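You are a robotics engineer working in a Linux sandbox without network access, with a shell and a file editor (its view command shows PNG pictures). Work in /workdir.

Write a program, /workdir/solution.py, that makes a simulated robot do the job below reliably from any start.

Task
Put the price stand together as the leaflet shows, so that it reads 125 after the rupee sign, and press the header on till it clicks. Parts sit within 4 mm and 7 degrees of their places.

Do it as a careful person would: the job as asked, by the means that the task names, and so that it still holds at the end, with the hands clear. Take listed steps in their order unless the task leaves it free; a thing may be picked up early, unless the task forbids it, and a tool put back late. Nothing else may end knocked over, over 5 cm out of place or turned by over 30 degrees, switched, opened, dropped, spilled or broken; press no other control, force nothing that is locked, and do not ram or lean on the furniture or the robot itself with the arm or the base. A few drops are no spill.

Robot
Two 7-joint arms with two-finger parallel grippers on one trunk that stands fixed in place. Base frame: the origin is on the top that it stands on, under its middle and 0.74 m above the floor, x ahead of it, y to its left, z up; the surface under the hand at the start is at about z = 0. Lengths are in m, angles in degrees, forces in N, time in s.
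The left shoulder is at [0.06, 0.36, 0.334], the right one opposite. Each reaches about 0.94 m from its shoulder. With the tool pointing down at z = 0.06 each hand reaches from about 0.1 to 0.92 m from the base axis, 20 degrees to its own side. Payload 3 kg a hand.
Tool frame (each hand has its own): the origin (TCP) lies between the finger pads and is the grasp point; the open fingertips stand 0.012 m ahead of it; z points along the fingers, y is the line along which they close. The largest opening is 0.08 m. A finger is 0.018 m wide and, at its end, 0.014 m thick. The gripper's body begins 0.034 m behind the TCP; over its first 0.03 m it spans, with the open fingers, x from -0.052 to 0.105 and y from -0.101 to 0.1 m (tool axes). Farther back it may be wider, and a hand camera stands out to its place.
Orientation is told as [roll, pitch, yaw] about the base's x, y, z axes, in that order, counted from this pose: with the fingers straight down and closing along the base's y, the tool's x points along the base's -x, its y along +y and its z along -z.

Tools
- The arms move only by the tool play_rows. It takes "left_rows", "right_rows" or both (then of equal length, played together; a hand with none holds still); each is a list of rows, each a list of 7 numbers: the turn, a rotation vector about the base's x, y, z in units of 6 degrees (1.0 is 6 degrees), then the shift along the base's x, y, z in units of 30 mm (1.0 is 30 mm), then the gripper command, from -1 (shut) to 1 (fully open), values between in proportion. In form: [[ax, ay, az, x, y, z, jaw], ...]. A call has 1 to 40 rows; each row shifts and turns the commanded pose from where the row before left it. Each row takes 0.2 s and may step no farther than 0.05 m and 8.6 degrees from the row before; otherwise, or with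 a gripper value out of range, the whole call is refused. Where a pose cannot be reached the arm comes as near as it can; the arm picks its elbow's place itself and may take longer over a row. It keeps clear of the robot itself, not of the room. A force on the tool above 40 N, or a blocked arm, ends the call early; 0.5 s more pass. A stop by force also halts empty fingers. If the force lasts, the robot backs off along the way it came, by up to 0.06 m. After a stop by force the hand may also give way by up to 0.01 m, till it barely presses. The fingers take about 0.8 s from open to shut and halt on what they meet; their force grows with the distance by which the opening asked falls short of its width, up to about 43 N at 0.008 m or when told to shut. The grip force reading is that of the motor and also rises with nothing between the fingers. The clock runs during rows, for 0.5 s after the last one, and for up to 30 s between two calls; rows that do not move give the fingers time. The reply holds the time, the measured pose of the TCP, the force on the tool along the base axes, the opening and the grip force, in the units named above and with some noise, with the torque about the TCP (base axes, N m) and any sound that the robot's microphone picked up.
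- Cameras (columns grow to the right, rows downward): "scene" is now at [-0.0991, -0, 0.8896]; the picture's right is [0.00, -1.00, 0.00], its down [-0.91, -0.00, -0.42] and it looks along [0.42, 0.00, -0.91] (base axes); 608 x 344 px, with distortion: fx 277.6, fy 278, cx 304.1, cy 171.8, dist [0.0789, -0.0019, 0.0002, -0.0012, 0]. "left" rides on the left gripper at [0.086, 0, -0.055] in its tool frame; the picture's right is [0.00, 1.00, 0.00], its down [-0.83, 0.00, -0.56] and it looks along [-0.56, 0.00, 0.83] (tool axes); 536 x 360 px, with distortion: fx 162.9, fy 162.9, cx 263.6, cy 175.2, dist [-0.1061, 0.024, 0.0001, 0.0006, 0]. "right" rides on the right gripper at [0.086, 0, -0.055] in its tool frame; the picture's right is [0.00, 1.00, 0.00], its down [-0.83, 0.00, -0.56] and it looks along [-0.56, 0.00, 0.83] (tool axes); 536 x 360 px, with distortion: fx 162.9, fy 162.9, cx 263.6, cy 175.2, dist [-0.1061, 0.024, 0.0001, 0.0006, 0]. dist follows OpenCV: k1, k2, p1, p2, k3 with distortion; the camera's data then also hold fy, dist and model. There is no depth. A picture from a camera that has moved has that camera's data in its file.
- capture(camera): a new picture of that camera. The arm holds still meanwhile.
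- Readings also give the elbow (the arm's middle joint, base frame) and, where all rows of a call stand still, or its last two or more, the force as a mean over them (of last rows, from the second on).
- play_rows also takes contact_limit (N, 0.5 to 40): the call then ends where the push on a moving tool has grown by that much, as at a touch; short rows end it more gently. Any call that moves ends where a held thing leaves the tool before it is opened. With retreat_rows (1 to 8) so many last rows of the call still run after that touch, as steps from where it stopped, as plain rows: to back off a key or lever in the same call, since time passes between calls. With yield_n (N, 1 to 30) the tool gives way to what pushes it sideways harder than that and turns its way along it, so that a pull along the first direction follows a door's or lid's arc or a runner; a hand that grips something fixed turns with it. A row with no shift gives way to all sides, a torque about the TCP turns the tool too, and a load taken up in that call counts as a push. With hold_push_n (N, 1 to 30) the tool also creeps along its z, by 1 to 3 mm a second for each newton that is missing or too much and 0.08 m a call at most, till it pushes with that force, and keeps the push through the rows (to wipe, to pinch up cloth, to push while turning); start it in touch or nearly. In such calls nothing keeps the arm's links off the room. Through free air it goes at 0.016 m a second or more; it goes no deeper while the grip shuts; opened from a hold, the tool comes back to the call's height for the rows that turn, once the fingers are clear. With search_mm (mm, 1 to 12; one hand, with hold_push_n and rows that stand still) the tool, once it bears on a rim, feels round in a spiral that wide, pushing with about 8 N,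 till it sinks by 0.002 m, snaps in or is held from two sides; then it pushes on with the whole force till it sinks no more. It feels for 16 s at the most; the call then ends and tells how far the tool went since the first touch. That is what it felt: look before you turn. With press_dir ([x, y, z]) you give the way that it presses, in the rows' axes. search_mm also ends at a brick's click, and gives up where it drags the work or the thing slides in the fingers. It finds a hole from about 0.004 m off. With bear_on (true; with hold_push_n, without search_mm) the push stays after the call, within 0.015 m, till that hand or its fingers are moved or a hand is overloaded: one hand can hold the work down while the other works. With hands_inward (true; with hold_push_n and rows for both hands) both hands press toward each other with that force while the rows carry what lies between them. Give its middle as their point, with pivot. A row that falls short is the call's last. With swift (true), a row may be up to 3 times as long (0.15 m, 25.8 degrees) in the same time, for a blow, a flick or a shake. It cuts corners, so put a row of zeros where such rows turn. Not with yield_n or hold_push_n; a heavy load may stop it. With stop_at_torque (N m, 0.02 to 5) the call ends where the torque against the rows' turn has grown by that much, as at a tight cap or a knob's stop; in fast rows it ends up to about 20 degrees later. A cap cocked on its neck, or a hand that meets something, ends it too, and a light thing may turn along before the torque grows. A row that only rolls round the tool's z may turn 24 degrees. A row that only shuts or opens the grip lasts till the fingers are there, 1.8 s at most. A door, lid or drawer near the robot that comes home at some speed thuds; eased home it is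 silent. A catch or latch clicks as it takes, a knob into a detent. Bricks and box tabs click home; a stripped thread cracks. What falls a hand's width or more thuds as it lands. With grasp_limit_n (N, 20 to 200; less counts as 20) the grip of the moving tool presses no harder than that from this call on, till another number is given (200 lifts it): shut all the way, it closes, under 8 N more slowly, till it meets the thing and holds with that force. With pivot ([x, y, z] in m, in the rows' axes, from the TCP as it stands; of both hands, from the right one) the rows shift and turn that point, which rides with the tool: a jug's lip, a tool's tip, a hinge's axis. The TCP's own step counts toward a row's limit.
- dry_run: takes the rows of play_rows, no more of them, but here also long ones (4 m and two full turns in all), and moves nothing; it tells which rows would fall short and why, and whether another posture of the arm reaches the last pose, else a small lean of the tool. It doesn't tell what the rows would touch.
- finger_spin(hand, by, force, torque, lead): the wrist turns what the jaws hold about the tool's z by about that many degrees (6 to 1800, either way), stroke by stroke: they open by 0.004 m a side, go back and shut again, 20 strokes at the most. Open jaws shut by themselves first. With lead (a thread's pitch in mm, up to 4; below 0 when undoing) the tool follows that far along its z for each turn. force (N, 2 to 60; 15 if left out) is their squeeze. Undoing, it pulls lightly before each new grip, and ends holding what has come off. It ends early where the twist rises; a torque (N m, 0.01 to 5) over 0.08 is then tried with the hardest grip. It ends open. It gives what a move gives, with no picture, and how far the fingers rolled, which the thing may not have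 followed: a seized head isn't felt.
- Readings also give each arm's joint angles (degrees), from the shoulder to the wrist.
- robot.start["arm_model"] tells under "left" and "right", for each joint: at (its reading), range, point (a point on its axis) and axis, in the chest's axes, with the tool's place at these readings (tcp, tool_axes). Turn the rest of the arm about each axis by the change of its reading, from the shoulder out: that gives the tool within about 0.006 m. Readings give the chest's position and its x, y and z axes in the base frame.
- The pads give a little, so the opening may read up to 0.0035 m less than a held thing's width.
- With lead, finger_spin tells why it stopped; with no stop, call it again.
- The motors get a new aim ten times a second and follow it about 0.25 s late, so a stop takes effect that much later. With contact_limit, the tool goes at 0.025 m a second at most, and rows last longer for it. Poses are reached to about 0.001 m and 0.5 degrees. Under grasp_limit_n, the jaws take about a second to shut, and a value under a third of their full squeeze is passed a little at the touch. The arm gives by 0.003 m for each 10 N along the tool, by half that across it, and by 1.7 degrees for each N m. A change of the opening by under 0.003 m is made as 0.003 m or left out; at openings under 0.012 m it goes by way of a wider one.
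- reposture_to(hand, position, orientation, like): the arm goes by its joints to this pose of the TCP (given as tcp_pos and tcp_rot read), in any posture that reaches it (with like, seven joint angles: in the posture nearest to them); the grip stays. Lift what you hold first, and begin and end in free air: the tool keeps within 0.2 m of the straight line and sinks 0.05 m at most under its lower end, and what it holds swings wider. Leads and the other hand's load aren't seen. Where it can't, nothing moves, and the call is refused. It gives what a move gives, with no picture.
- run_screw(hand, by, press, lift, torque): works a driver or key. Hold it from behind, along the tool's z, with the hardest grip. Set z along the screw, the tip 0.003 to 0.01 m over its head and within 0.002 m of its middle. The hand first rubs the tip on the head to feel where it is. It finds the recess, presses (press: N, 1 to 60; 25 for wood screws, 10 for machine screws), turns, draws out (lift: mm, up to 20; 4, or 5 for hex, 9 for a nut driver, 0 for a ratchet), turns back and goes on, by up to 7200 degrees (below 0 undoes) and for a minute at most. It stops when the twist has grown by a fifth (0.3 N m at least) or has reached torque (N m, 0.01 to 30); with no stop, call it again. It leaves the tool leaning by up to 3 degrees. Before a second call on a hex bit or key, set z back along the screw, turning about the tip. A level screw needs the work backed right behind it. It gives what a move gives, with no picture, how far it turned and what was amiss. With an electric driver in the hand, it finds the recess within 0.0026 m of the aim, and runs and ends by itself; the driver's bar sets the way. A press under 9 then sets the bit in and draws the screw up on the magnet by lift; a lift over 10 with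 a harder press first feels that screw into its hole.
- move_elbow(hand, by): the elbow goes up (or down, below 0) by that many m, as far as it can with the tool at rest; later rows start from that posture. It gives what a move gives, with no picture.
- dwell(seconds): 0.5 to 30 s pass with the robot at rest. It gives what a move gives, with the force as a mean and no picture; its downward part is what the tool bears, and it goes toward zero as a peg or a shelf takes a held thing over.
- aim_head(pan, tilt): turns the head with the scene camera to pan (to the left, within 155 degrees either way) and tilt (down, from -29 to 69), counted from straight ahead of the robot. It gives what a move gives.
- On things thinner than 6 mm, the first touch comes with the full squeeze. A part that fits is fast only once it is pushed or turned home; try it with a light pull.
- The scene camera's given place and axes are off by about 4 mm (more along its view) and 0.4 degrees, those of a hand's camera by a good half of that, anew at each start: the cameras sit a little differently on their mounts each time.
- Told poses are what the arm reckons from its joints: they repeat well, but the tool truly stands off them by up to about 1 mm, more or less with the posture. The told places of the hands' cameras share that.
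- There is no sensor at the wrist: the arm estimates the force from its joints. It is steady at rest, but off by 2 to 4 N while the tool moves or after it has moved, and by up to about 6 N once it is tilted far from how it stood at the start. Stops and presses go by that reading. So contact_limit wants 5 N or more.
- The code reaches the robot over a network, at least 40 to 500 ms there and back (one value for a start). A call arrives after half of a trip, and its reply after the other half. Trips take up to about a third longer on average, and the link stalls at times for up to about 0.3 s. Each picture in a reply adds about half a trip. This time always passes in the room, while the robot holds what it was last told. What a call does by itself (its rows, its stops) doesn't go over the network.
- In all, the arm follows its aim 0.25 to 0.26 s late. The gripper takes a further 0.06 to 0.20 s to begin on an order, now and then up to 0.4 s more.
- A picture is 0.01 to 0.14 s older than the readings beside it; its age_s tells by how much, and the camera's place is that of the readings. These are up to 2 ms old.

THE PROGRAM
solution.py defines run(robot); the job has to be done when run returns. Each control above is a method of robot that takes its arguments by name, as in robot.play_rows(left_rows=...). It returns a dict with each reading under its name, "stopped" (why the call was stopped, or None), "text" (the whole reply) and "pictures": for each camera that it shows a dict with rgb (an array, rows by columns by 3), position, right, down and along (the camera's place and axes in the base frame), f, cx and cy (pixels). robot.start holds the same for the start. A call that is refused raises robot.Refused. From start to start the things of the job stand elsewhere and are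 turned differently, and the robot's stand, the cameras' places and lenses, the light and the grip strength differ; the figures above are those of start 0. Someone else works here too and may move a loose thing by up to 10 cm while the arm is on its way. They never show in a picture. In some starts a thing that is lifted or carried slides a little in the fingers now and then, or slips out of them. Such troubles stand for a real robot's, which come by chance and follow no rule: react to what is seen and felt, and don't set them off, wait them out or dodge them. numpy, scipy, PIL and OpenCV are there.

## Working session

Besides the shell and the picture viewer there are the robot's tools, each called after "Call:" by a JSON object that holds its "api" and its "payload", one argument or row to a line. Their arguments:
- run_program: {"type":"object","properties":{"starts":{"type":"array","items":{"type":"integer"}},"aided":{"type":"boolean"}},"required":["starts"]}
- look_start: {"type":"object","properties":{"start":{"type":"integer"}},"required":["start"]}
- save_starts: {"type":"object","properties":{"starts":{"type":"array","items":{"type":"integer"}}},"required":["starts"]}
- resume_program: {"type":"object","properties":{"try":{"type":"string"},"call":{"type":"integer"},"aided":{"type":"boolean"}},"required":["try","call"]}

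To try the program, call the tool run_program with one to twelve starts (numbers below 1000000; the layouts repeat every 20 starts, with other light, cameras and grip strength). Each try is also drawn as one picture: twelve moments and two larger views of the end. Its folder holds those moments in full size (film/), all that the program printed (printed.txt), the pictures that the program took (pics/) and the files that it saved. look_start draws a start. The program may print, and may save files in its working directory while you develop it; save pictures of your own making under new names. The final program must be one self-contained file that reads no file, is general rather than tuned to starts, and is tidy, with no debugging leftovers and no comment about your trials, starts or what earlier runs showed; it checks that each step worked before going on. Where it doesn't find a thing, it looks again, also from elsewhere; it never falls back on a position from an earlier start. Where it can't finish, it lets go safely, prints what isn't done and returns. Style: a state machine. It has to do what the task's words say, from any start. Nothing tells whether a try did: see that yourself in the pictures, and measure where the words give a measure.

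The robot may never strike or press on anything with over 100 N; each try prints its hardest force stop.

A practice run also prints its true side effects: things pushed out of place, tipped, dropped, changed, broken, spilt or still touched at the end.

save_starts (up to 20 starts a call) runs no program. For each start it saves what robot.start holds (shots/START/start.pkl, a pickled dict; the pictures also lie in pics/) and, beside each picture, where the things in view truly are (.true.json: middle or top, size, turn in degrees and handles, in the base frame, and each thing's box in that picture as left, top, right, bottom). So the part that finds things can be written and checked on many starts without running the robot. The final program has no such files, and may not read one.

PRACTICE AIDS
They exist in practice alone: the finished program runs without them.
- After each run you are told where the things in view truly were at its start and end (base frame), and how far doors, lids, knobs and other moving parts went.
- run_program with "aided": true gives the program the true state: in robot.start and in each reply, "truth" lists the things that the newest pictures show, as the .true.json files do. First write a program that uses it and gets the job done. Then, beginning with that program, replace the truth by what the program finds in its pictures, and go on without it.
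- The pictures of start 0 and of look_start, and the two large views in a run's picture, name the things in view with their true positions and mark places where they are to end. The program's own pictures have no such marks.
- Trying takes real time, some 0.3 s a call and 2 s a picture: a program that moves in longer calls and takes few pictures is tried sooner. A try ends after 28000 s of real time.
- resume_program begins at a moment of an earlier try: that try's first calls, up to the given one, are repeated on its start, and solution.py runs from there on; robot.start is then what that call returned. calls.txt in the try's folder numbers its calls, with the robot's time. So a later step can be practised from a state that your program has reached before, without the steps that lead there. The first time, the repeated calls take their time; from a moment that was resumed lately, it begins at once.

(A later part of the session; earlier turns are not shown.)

```bash
cd /workdir && ls runs/010_start21 runs/011_start21; cat runs/010_start21/log.txt 2>/dev/null | cut -c1-260 | head -230
```

```text
runs/010_start21:
calls.txt
film
film.png
log.txt
pics
printed.txt
solution.py

runs/011_start21:
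calls.txt
film
film.png
pics
printed.txt
solution.py
  0    0.0 BEGIN ['stem'] r  
  1    2.6    !! play_rows {}  right joints allow a turn about the tool's z of: [140.0, -290.0]
  2    4.6    !! play_rows {}  left joints allow a turn about the tool's z of: [270.0, -170.0]
  6   13.3 SURVEY ['stem'] r  
  7   15.2    !! play_rows {}  right joints allow a turn about the tool's z of: [80.0, -240.0]
  9   18.0    !! play_rows {}  right joints allow a turn about the tool's z of: [150.0, -180.0]
 11   20.7    !! play_rows {}  right joints allow a turn about the tool's z of: [200.0, -120.0]
 12   20.7   track True 3 foot s0.97  T[-0.6  0.3 -0.1]/-0.1/t0 ; parts  s0.96  T[-1.   1.  -7.5]/0.3/t0 ; stem s0.77 [ 0.1 -0.2 -0.   0.   0.   0.1] T[-0.9  0.4 -0. ]/0.5/t0
 12   20.7 CHOOSE ['stem'] r  
 13   20.7   plan right 35 (0, 'cost 0.28', 'off', np.float64(0.0), 'yaw', 90, 'lean', 0, 90, 90)
 13   20.7 PICK ['stem'] r  
 14   25.6    !! play_rows {}  right joints allow a turn about the tool's z of: [10.0, -20.0]
 15   25.6   track True 1 parts  s0.92  T[-0.2  0.7 -7.4]/0.3/t0 ; stem s0.53 [ 0.1  0.2 -0.   0.1  0.1  0.2] T[-0.   0.4  0. ]/0.5/t0
 16   27.7    !! play_rows {}  right joints allow a turn about the tool's z of: [130.0, -120.0]
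 18   29.1    !! play_rows {}  right joints allow a turn about the tool's z of: [230.0, -120.0]
 19   29.1   track True 2 parts  s0.96  T[-0.5 -0.2 -7.2]/0.1/t0 ; stem s0.62 [ 0.   0.1 -0.1  0.1  0.3  0.1] T[-0.2 -0.2  0.3]/0.2/t0
 20   30.8    !! play_rows {}  right joints allow a turn about the tool's z of: [230.0, -120.0]
 20   30.8   grip 0.04 0.0399 F [0.6 1.8 0. ]
 21   33.0    !! play_rows {'contact_limit': 8}  right joints allow a turn about the tool's z of: [170.0, -120.0]
 22   33.9    !! play_rows {}  right joints allow a turn about the tool's z of: [170.0, -120.0]
 23   34.8    !! play_rows {}  right joints allow a turn about the tool's z of: [170.0, -120.0]
 24   35.6    !! play_rows {}  right joints allow a turn about the tool's z of: [170.0, -120.0]
 24   35.6   settle [ 0.22  0.02  0.    0.43 -0.13 -0.23] F [-0.2 -0.7 -0.9]
 25   36.7    !! play_rows {}  right joints allow a turn about the tool's z of: [170.0, -120.0]
 25   36.7   grip 0 0.0199 F [-0.2 -0.7 -0.9]
 26   38.4    !! play_rows {}  right joints allow a turn about the tool's z of: [230.0, -120.0]
 26   38.4 CARRY ['stem'] r  h=20.0 F=[-1.  -1.2 -2.3] w=19.9 
 27   40.3    !! play_rows {}  right joints allow a turn about the tool's z of: [30.0, -20.0]
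 28   43.0    !! play_rows {}  right joints allow a turn about the tool's z of: [220.0, -130.0]
 29   43.0   track True 1 foot s0.92  T[ 0.2  0.4 -0.2]/-0.3/t0 ; stem s0.89 [-0.3 -0.   0.3 -0.7  0.2 -0. ] T[-0.5  0.1  0.9]/-0.2/t1
 29   43.0 ALIGN ['stem'] r  h=215.6 F=[ 0.  -0.8 -0.5] w=19.9 
 30   45.0    !! play_rows {}  right joints allow a turn about the tool's z of: [190.0, -170.0]
 31   45.0   track True 1 foot s0.95  T[-1.1  1.9 -0.6]/-0.3/t0 ; stem s0.91 [-0.1 -0.2  0.3 -0.8  0.1 -0. ] T[0.1 0.1 1.1]/-0.1/t0
 32   46.5    !! play_rows {}  right joints allow a turn about the tool's z of: [180.0, -180.0]
 33   46.5   track True 2 foot s0.98  T[-0.5  1.4 -0.1]/-0.4/t0 ; stem s0.91 [-0.1  0.   0.2 -1.   0.1 -0. ] T[0.3 0.4 0.4]/-0.2/t0
 34   47.9    !! play_rows {}  right joints allow a turn about the tool's z of: [190.0, -180.0]
 35   47.9   track True 3 foot s0.98  T[-0.5  1.3 -0.1]/-0.4/t0 ; stem s0.89 [-0.1  0.1  0.1 -1.1 -0.  -0. ] T[-0.1  1.2  0.4]/-0.2/t1
 35   47.9 INSERT ['stem'] r  h=42.1 F=[-2.2 -0.6 -1.5] w=19.9 ('mount', array([-3.16,  0.23,  4.53, -0.08,  0.11,  0.3 ]))
 36   49.3    !! play_rows {}  right joints allow a turn about the tool's z of: [190.0, -180.0]
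 37   50.2    !! play_rows {}  right joints allow a turn about the tool's z of: [190.0, -180.0]
 37   50.2   settle [-0.2  -0.49 -0.43  0.09 -0.06  0.04] F [-0.2 -1.2 -0.5]
 38   51.1    !! play_rows {}  right joints allow a turn about the tool's z of: [190.0, -180.0]
 39   52.0    !! play_rows {}  right joints allow a turn about the tool's z of: [190.0, -180.0]
 40   52.9    !! play_rows {}  right joints allow a turn about the tool's z of: [190.0, -180.0]
 41   53.8    !! play_rows {}  right joints allow a turn about the tool's z of: [190.0, -180.0]
 42   54.7    !! play_rows {}  right joints allow a turn about the tool's z of: [190.0, -180.0]
 42   54.7   settle [-0.2  -0.39 -0.53  0.09 -0.06  0.14] F [-1.3 -0.8 -2.1]
 43   56.9    !! play_rows {'contact_limit': 6} STOP right joints allow a turn about the tool's z of: [190.0, -180.0] | stopped in row 7 (right hand): the force on the tool changed by as much as was asked; the commanded pose now lies on the row's line, as far 
 44   57.8    !! play_rows {}  right joints allow a turn about the tool's z of: [190.0, -180.0]
 44   57.8 ALIGN ['stem'] r  h=44.3 F=[-0.9  1.2 -2.5] w=19.9 
 45   58.9    !! play_rows {}  right joints allow a turn about the tool's z of: [190.0, -170.0]
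 46   58.9   track True 1 foot s0.95  T[-1.3  2.1 -0.6]/-0.3/t0 ; stem s0.91 [ 0.  -0.3  0.3 -0.7  0.  -0. ] T[0.2 0.4 0.2]/-0.2/t1
 47   60.4    !! play_rows {}  right joints allow a turn about the tool's z of: [190.0, -180.0]
 48   60.4   track True 2 foot s0.98  T[-0.6  1.5 -0.1]/-0.4/t0 ; stem s0.91 [-0.  -0.   0.2 -0.9  0.  -0. ] T[0.1 0.  1.1]/-0.3/t0
 49   61.7    !! play_rows {}  right joints allow a turn about the tool's z of: [190.0, -180.0]
 50   61.7   track True 3 foot s0.99  T[-0.5  1.6 -0. ]/-0.4/t0 ; stem s0.93 [-0.   0.1  0.1 -1.  -0.1 -0. ] T[0.  0.7 0.2]/-0.3/t0
 50   61.7 INSERT ['stem'] r  h=41.8 F=[-2.3 -1.2 -1.3] w=19.9 ('mount', array([-3.13,  0.14,  4.58, -0.13,  0.08,  0.3 ]))
 51   63.2    !! play_rows {}  right joints allow a turn about the tool's z of: [190.0, -180.0]
 52   64.1    !! play_rows {}  right joints allow a turn about the tool's z of: [190.0, -180.0]
 52   64.1   settle [ 0.83  0.17  0.06  0.09 -0.1   0.07] F [-2.6 -0.3 -0.5]
 53   65.0    !! play_rows {}  right joints allow a turn about the tool's z of: [190.0, -180.0]
 54   66.0    !! play_rows {}  right joints allow a turn about the tool's z of: [190.0, -180.0]
 55   66.8    !! play_rows {}  right joints allow a turn about the tool's z of: [190.0, -180.0]
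 55   66.8   settle [ 0.13  0.28  0.06  0.09 -0.1   0.07] F [-3.  -0.4  0.1]
 56   69.0    !! play_rows {'contact_limit': 6} STOP right joints allow a turn about the tool's z of: [190.0, -180.0] | stopped in row 8 (right hand): the force on the tool changed by as much as was asked; the commanded pose now lies on the row's line, as far 
 57   69.9    !! play_rows {}  right joints allow a turn about the tool's z of: [190.0, -180.0]
 57   69.9 ALIGN ['stem'] r  h=43.6 F=[-0.7 -3.  -1.4] w=19.9 
 58   71.0    !! play_rows {}  right joints allow a turn about the tool's z of: [190.0, -180.0]
 59   71.0   track True 1 foot s0.95  T[-1.2  2.  -0.6]/-0.4/t0 ; stem s0.91 [ 0.  -0.3  0.3 -0.7 -0.1  0. ] T[-0.   0.2  0.5]/-0.3/t1
 60   72.5    !! play_rows {}  right joints allow a turn about the tool's z of: [190.0, -180.0]
 61   72.5   track True 2 foot s0.98  T[-0.6  1.4 -0.4]/-0.4/t0 ; stem s0.89 [-0.  -0.   0.2 -0.9 -0.1 -0. ] T[-0.2  1.1  1.2]/-0.3/t1
 62   73.8    !! play_rows {}  right joints allow a turn about the tool's z of: [190.0, -180.0]
 63   73.8   track True 3 foot s0.98  T[-0.5  1.4 -0.3]/-0.4/t0 ; stem s0.92 [-0.   0.1  0.2 -1.  -0.1 -0. ] T[-0.2  0.8  0.8]/-0.3/t1
 63   73.8 INSERT ['stem'] r  h=42.6 F=[-2.  -0.2 -0.5] w=19.9 ('mount', array([-3.13,  0.18,  4.6 , -0.13,  0.08,  0.29]))
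 64   75.2    !! play_rows {}  right joints allow a turn about the tool's z of: [190.0, -180.0]
 65   76.2    !! play_rows {}  right joints allow a turn about the tool's z of: [190.0, -180.0]
 65   76.2   settle [-0.25 -0.32 -0.64 -0.03  0.34  0.08] F [-2.2  0.  -2.2]
 66   77.1    !! play_rows {}  right joints allow a turn about the tool's z of: [190.0, -180.0]
 67   78.0    !! play_rows {}  right joints allow a turn about the tool's z of: [190.0, -180.0]
 68   78.9    !! play_rows {}  right joints allow a turn about the tool's z of: [190.0, -180.0]
 69   79.8    !! play_rows {}  right joints allow a turn about the tool's z of: [190.0, -180.0]
 70   80.6    !! play_rows {}  right joints allow a turn about the tool's z of: [190.0, -180.0]
 70   80.6   settle [-0.15  0.18  0.26 -0.04  0.19  0.18] F [-2.  -1.8 -1.3]
 71   82.6    !! play_rows {'contact_limit': 6} STOP right joints allow a turn about the tool's z of: [190.0, -180.0] | stopped in row 7 (right hand): the force on the tool changed by as much as was asked; the commanded pose now lies on the row's line, as far 
 72   83.5    !! play_rows {}  right joints allow a turn about the tool's z of: [190.0, -180.0]
 72   83.5 ALIGN ['stem'] r  h=44.6 F=[ 0.9  1.2 -2. ] w=19.9 
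 73   84.6    !! play_rows {}  right joints allow a turn about the tool's z of: [190.0, -180.0]
 74   84.6   track True 1 foot s0.95  T[-0.9  2.2 -0.4]/-0.2/t0 ; stem s0.92 [ 0.  -0.2  0.3 -0.9 -0.1  0. ] T[0.3 0.2 0.1]/0.5/t0
 75   86.0    !! play_rows {}  right joints allow a turn about the tool's z of: [180.0, -180.0]
 76   86.0   track True 2 foot s0.98  T[-0.5  1.6 -0.2]/-0.3/t0 ; stem s0.88 [-0.   0.   0.2 -1.  -0.1  0. ] T[0.1 0.8 0.9]/0.5/t0
 77   87.4    !! play_rows {}  right joints allow a turn about the tool's z of: [190.0, -180.0]
 78   87.4   track True 3 foot s0.99  T[-0.5  1.4 -0.2]/-0.3/t0 ; stem s0.91 [-0.   0.1  0.1 -1.1 -0.2  0. ] T[-0.8  1.1 -0.3]/0.5/t0
 78   87.4 INSERT ['stem'] r  h=41.5 F=[-0.5  0.7 -1.2] w=19.9 ('mount', array([-3.19,  0.19,  4.64, -0.13,  0.12,  0.27]))
 79   88.8    !! play_rows {}  right joints allow a turn about the tool's z of: [190.0, -180.0]
 80   89.8    !! play_rows {}  right joints allow a turn about the tool's z of: [190.0, -180.0]
 80   89.8   settle [-0.35  0.07  0.18  0.14  0.07 -0.19] F [-3.   0.1  0.9]
 81   90.7    !! play_rows {}  right joints allow a turn about the tool's z of: [190.0, -180.0]
 82   91.5    !! play_rows {}  right joints allow a turn about the tool's z of: [190.0, -180.0]
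 83   92.4    !! play_rows {}  right joints allow a turn about the tool's z of: [190.0, -180.0]
 84   93.3    !! play_rows {}  right joints allow a turn about the tool's z of: [190.0, -180.0]
 85   94.2    !! play_rows {}  right joints allow a turn about the tool's z of: [190.0, -180.0]
 85   94.2   settle [-0.45 -0.03  0.38 -0.14 -0.06 -0.09] F [-2.2  0.7 -1.6]
 86   98.2    !! play_rows {'contact_limit': 6} STOP right joints allow a turn about the tool's z of: [230.0, -180.0] | stopped in row 17 (right hand): the force on the tool changed by as much as was asked; the commanded pose now lies on the row's line, as far
 86   98.2 PRESS ['stem'] r  h=9.5 F=[-0.3 -0.4 -2.1] w=19.9 
 87  102.1    !! play_rows {'contact_limit': 25} STOP right joints allow a turn about the tool's z of: [230.0, -180.0] | stopped in row 16 (right hand): the force on the tool changed by as much as was asked; the commanded pose now lies on the row's line, as fa
 87  102.1 RELEASE ['stem'] r  h=2.6 F=[ 0.  -1.1  0.4] w=19.9 
 88  103.2    !! play_rows {}  right joints allow a turn about the tool's z of: [230.0, -180.0]
 88  103.2   grip 0.036 0.0359 F [ 0.  -0.3 -0.7]
 89  104.8    !! play_rows {}  right joints allow a turn about the tool's z of: [190.0, -180.0]
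 90  105.8    !! play_rows {}  right joints allow a turn about the tool's z of: [190.0, -170.0]
 92  107.5    !! play_rows {}  right joints allow a turn about the tool's z of: [180.0, -180.0]
 93  107.5   track True 2 foot s0.98  T[-0.9  1.8  0.1]/-0.4/t0 ; stem s0.83 [-0.2 -0.   0.8  0.1  0.2  0.3] T[-1.   1.9 -1.6]/-0.1/t0
 93  107.5 NEXT_PART ['stem'] r  
 93  107.5 CHOOSE ['frame'] r  
 94  109.9    !! play_rows {}  right joints allow a turn about the tool's z of: [220.0, -140.0]
 95  109.9   plan right 6 (0, 'cost 1.13', 'off', np.float64(0.0), 'yaw', 90, 'lean', -8, 0, 0)
 95  109.9 PICK ['frame'] r  
 96  112.5    !! play_rows {}  right joints allow a turn about the tool's z of: [150.0, -200.0]
 97  112.5   track True 1 parts  s0.92  T[ 0.2  1.2 -7.7]/0.2/t0 ; frame s0.80 [-0.1 -0.1  0.   0.1  0.  -0. ] T[0.8 0.8 0.3]/0.2/t0
 98  114.7    !! play_rows {}  right joints allow a turn about the tool's z of: [160.0, -190.0]
100  116.1    !! play_rows {}  right joints allow a turn about the tool's z of: [160.0, -200.0]
101  116.1   track True 2 parts  s0.96  T[-0.2  0.5 -7.1]/0.1/t0 ; frame s0.92 [-0.   0.1 -0.1 -0.1 -0.2 -0. ] T[0.5 0.4 0.6]/0.1/t0
102  118.1    !! play_rows {}  right joints allow a turn about the tool's z of: [160.0, -200.0]
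102  118.1   grip 0.034 0.034 F [ 1.  -1.2  1.1]
103  120.2    !! play_rows {'contact_limit': 8}  right joints allow a turn about the tool's z of: [160.0, -200.0]
104  121.1    !! play_rows {}  right joints allow a turn about the tool's z of: [160.0, -200.0]
105  122.0    !! play_rows {}  right joints allow a turn about the tool's z of: [160.0, -200.0]
106  122.8    !! play_rows {}  right joints allow a turn about the tool's z of: [160.0, -200.0]
106  122.8   settle [-0.15  0.47 -0.83 -0.07  0.09 -0.09] F [-1.2 -3.2  1. ]
107  124.2    !! play_rows {}  right joints allow a turn about the tool's z of: [160.0, -200.0]
107  124.2   grip 0 0.0141 F [-0.2 -2.   1.4]
108  126.0    !! play_rows {}  right joints allow a turn about the tool's z of: [160.0, -200.0]
108  126.0 CARRY ['frame'] r  h=-33.5 F=[-0.3 -0.5 -3.1] w=14.1 
109  127.9    !! play_rows {}  right joints allow a turn about the tool's z of: [150.0, -190.0]
110  131.2    !! play_rows {}  right joints allow a turn about the tool's z of: [140.0, -230.0]
111  131.2   track True 1 foot s0.90  T[ 0.6  0.5 -0.1]/-0.4/t0 ; frame s0.92 [ 0.1 -0.6  0.4  0.1  0.1 -0.1] T[-0.1  0.5  0.2]/-0.5/t0 ; stem s0.00 [0. 0. 0. 0. 0. 0.] T[ 0.6  0.5 -2.6]/-0.4/t0
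111  131.2 ALIGN ['frame'] r  h=157.1 F=[ 0.3 -0.7 -1.4] w=14.1 
112  133.1    !! play_rows {}  right joints allow a turn about the tool's z of: [100.0, -220.0]
113  133.1   track True 1 foot s0.86  T[ 0.2  1.2 -0.6]/-0.1/t0 ; frame s0.85 [ 0.  -0.5  0.3  0.2  0.2 -0.2] T[-0.5  0.8  1. ]/-0.6/t0 ; stem s0.74 [ 0.2  0.2 -0.  -0.3 -0.2 -0.5] T[ 0.5  1.5 -3.1]/-0.6/t0
114  134.6    !! play_rows {}  right joints allow a turn about the tool's z of: [80.0, -270.0]
115  134.6   track True 2 foot s0.94  T[ 0.2  1.  -0.4]/-0.4/t0 ; frame s0.89 [ 0.  -0.4  0.3  0.2  0.1 -0.1] T[-0.4  0.1  0.4]/-0.6/t1 ; stem s0.82 [ 0.3  0.1  0.4 -0.4 -0.2  0.4] T[ 0.6  1.2 -2.5]/0.0/t0
116  136.2    !! play_rows {}  right joints allow a turn about the tool's z of: [90.0, -270.0]
117  136.2   track True 3 foot s0.97  T[ 0.3  0.9 -0.4]/-0.4/t0 ; frame s0.87 [ 0.  -0.3  0.3  0.2  0.  -0.1] T[ 0.5 -0.3  0.3]/0.0/t1 ; stem s0.82 [ 0.2  0.1  0.4 -0.4 -0.2  0.4] T[ 0.7  1.2 -2.5]/0.1/t0
117  136.2 INSERT ['frame'] r  h=29.1 F=[-0.4  0.6 -2.8] w=14.1 ('mount', array([-3.08,  0.39,  5.06, -0.13,  0.1 ,  0.25]))
118  137.9    !! play_rows {}  right joints allow a turn about the tool's z of: [90.0, -270.0]
119  138.8    !! play_rows {}  right joints allow a turn about the tool's z of: [90.0, -270.0]
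119  138.8   settle [ 0.22  0.78  0.23 -0.25  0.07 -0.11] F [-1.2 -0.7  1.1]
120  139.7    !! play_rows {}  right joints allow a turn about the tool's z of: [90.0, -270.0]
121  140.6    !! play_rows {}  right joints allow a turn about the tool's z of: [90.0, -270.0]
122  141.5    !! play_rows {}  right joints allow a turn about the tool's z of: [90.0, -270.0]
123  142.4    !! play_rows {}  right joints allow a turn about the tool's z of: [90.0, -270.0]
124  143.4    !! play_rows {}  right joints allow a turn about the tool's z of: [90.0, -270.0]
124  143.4   settle [ 0.83 -0.2  -0.27  0.17 -0.08  0.31] F [ 0.   0.  -1.8]
125  144.9    !! play_rows {'contact_limit': 6} STOP right joints allow a turn about the tool's z of: [90.0, -270.0] | stopped in row 4 (right hand): the force on the tool changed by as much as was asked; the commanded pose now lies on the row's line, as far a
126  145.8    !! play_rows {}  right joints allow a turn about the tool's z of: [90.0, -270.0]
126  145.8 ALIGN ['frame'] r  h=31.4 F=[-0.4 -1.4 -3.5] w=14.1 
127  146.9    !! play_rows {}  right joints allow a turn about the tool's z of: [100.0, -220.0]
128  146.9   track True 1 foot s0.86  T[ 0.2  1.3 -0.5]/-0.3/t0 ; frame s0.83 [ 0.  -0.3  0.3  0.2  0.1 -0.1] T[-0.3  0.8  1.5]/-0.0/t1 ; stem s0.68 [ 0.   0.1 -0.  -0.3 -0.3 -0. ] T[ 0.4  1.6 -3. ]/-0.3/t0
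129  148.4    !! play_rows {}  right joints allow a turn about the tool's z of: [80.0, -270.0]
130  148.4   track True 2 foot s0.95  T[ 0.4  1.1 -0.3]/-0.3/t0 ; frame s0.85 [ 0.  -0.2  0.3  0.2 -0.  -0.1] T[-0.2  0.8  1.3]/-0.2/t0 ; stem s0.82 [-0.1  0.2  0.5 -0.3 -0.  -0.2] T[ 0.7  1.5 -2.4]/-0.5/t0
131  149.9    !! play_rows {}  right joints allow a turn about the tool's z of: [90.0, -270.0]
132  149.9   track True 3 foot s0.97  T[ 0.5  1.1 -0.4]/-0.4/t0 ; frame s0.88 [ 0.  -0.2  0.3  0.2 -0.1 -0.1] T[0.2 0.9 0.6]/0.3/t1 ; stem s0.82 [-0.1  0.2  0.5 -0.3 -0.1 -0.2] T[ 0.7  1.5 -2.4]/-0.6/t0
132  149.9 INSERT ['frame'] r  h=29.3 F=[-2.   0.3 -0.4] w=14.1 ('mount', array([-3.04,  0.44,  5.17, -0.14,  0.08,  0.26]))
133  151.6    !! play_rows {}  right joints allow a turn about the tool's z of: [90.0, -270.0]
134  152.5    !! play_rows {}  right joints allow a turn about the tool's z of: [90.0, -270.0]
134  152.5   settle [-0.23  0.54  0.11  0.07  0.06 -0.13] F [ 0.9 -0.5 -0.4]
135  153.3    !! play_rows {}  right joints allow a turn about the tool's z of: [90.0, -270.0]
136  154.2    !! play_rows {}  right joints allow a turn about the tool's z of: [90.0, -270.0]
137  155.1    !! play_rows {}  right joints allow a turn about the tool's z of: [90.0, -270.0]
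138  156.0    !! play_rows {}  right joints allow a turn about the tool's z of: [90.0, -270.0]
139  157.0    !! play_rows {}  right joints allow a turn about the tool's z of: [90.0, -270.0]
139  157.0   settle [ 0.39  0.85 -0.79 -0.43 -0.14  0.41] F [-2.2 -2.5 -0.4]
140  158.8    !! play_rows {'contact_limit': 6} STOP right joints allow a turn about the tool's z of: [90.0, -270.0] | stopped in row 6 (right hand): the force on the tool changed by as much as was asked; the commanded pose now lies on the row's line, as far a
141  159.7    !! play_rows {}  right joints allow a turn about the tool's z of: [90.0, -270.0]
141  159.7 ALIGN ['frame'] r  h=31.3 F=[-1.4 -0.4 -1.2] w=14.1 
142  160.8    !! play_rows {}  right joints allow a turn about the tool's z of: [100.0, -220.0]
143  160.8   track True 1 foot s0.88  T[ 0.4  1.2 -0.7]/-0.1/t0 ; frame s0.85 [ 0.  -0.2  0.3  0.1  0.1 -0.1] T[0.1 0.5 1.2]/0.3/t1 ; stem s0.74 [ 0.2  0.2 -0.  -0.3 -0.3 -0.2] T[ 0.7  1.5 -3.2]/-0.3/t0
144  162.3    !! play_rows {}  right joints allow a turn about the tool's z of: [80.0, -270.0]
145  162.3   track True 2 foot s0.95  T[ 0.3  1.  -0.5]/-0.3/t0 ; frame s0.84 [ 0.  -0.2  0.3  0.2 -0.  -0.1] T[0.3 0.8 0. ]/-0.2/t0 ; stem s0.85 [ 0.   0.4  0.4 -0.1  0.   0.3] T[ 0.7  1.3 -2.6]/-0.0/t0
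146  163.8    !! play_rows {}  right joints allow a turn about the tool's z of: [90.0, -270.0]
147  163.8   track True 3 foot s0.97  T[ 0.5  1.2 -0.7]/-0.3/t0 ; frame s0.88 [ 0.  -0.1  0.3  0.2 -0.1 -0.1] T[-0.   0.7  0.6]/-0.1/t0 ; stem s0.85 [ 0.   0.3  0.5 -0.1  0.   0.4] T[ 0.9  1.4 -2.7]/0.1/t0
147  163.8 INSERT ['frame'] r  h=29.6 F=[-1.6  0.7 -3.3] w=14.1 ('mount', array([-3.06,  0.48,  5.23, -0.15,  0.1 ,  0.25]))
148  165.5    !! play_rows {}  right joints allow a turn about the tool's z of: [90.0, -270.0]
149  166.3    !! play_rows {}  right joints allow a turn about the tool's z of: [90.0, -270.0]
149  166.3   settle [ 0.25 -0.13 -0.05  0.21  0.25  0.28] F [-0.7 -1.9 -0.7]
150  167.3    !! play_rows {}  right joints allow a turn about the tool's z of: [90.0, -270.0]
151  168.1    !! play_rows {}  right joints allow a turn about the tool's z of: [90.0, -270.0]
152  169.1    !! play_rows {}  right joints allow a turn about the tool's z of: [90.0, -270.0]
153  169.9    !! play_rows {}  right joints allow a turn about the tool's z of: [90.0, -270.0]
154  170.8    !! play_rows {}  right joints allow a turn about the tool's z of: [90.0, -270.0]
154  170.8   settle [-0.54 -0.73 -0.35 -0.15  0.19  0.34] F [-1.1 -1.1 -2.2]
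155  174.4    !! play_rows {'contact_limit': 6} STOP right joints allow a turn about the tool's z of: [90.0, -270.0] | stopped in row 15 (right hand): the force on the tool changed by as much as was asked; the commanded pose now lies on the row's line, as far 
155  174.4 PRESS ['frame'] r  h=3.9 F=[-0.3 -0.7  1.9] w=14.1 
156  177.6    !! play_rows {'contact_limit': 25} STOP right joints allow a turn about the tool's z of: [90.0, -270.0] | stopped in row 13 (right hand): the force on the tool changed by as much as was asked; the commanded pose now lies on the row's line, as far
156  177.6 RELEASE ['frame'] r  h=3.6 F=[-0.8 -0.9  0.3] w=14.1 
157  178.9    !! play_rows {}  right joints allow a turn about the tool's z of: [90.0, -270.0]
157  178.9   grip 0.03 0.03 F [-0.8 -1.7 -0.9]
158  180.6    !! play_rows {}  right joints allow a turn about the tool's z of: [90.0, -230.0]
159  181.7    !! play_rows {}  right joints allow a turn about the tool's z of: [100.0, -220.0]
161  183.3    !! play_rows {}  right joints allow a turn about the tool's z of: [80.0, -270.0]
162  183.3   track True 2 foot s0.93  T[-0.1  0.4  1.6]/-0.4/t0 ; frame s0.97 [0.1 0.4 0.7 0.3 0.  1.3] T[0.2 1.1 0.1]/0.3/t0 ; stem s0.00 [-0.2  0.2  0.7 -0.  -0.1 -0.6] T[-0.1  0.8 -0.2]/-1.0/t0
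162  183.3 NEXT_PART ['frame'] r  
162  183.3 CHOOSE ['rupee'] r  
162  183.3 SWAP_ARMS ['rupee'] r  
163  185.6    !! play_rows {}  right joints allow a turn about the tool's z of: [130.0, -230.0]
164  187.7    !! play_rows {}  right joints allow a turn about the tool's z of: [140.0, -290.0]
170  203.7 SURVEY ['rupee'] l  
171  205.3    !! play_rows {}  left joints allow a turn about the tool's z of: [230.0, -80.0]
173  208.0    !! play_rows {}  left joints allow a turn about the tool's z of: [220.0, -160.0]
175  210.8    !! play_rows {}  left joints allow a turn about the tool's z of: [120.0, -210.0]
176  210.8   track True 3 foot s0.87  T[-4.3  0.6  0.6]/-0.2/t0 ; tile h s0.80  T[-3.5 -0.4 -1.6]/0.4/t0 ; frame s0.61 [-0.1 -0.1  0.6  0.   0.1 -0.8] T[-3.4  1.2 -1. ]/0.4/t0
176  210.8 CHOOSE ['rupee'] l  
176  210.8 READ_TILES ['rupee'] l  
178  217.7    !! play_rows {}  left joints allow a turn about the tool's z of: [270.0, -50.0]
180  219.7    !! play_rows {}  left joints allow a turn about the tool's z of: [310.0, -60.0]
181  219.7   track True 2 tile h s0.85  T[ 1.  -1.4  0.1]/0.2/t0
181  219.7   sign 5 [0.61 0.96]
181  219.7   sign rupee [0.5  0.94]
181  219.7   sign 7 [0.6  0.98]
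181  219.7   sign 2 [0.6  0.97]
181  219.7   sign 3 [0.66 0.97]
181  219.7   sign 1 [0.49 0.98]
182  222.2    !! play_rows {}  left joints allow a turn about the tool's z of: [270.0, -50.0]
182  222.2 CHOOSE ['rupee'] l  
183  222.2   plan left 7 (0, 'cost 0.46', 'off', np.float64(0.0), 'yaw', -90, 'lean', 0, 0, 0)
183  222.2 PICK ['rupee'] l  
184  225.7    !! play_rows {}  left joints allow a turn about the tool's z of: [180.0, -140.0]
185  225.7   track True 1 tile h s0.94  T[-2.2 -1.  -0.4]/0.3/t0 ; rupee s0.54 [ 0.2 -0.   0.   0.   0.  -0.1] T[-3.  -1.4  0.1]/0.2/t0
186  227.9    !! play_rows {}  left joints allow a turn about the tool's z of: [220.0, -180.0]
188  229.2    !! play_rows {}  left joints allow a turn about the tool's z of: [220.0, -180.0]
```

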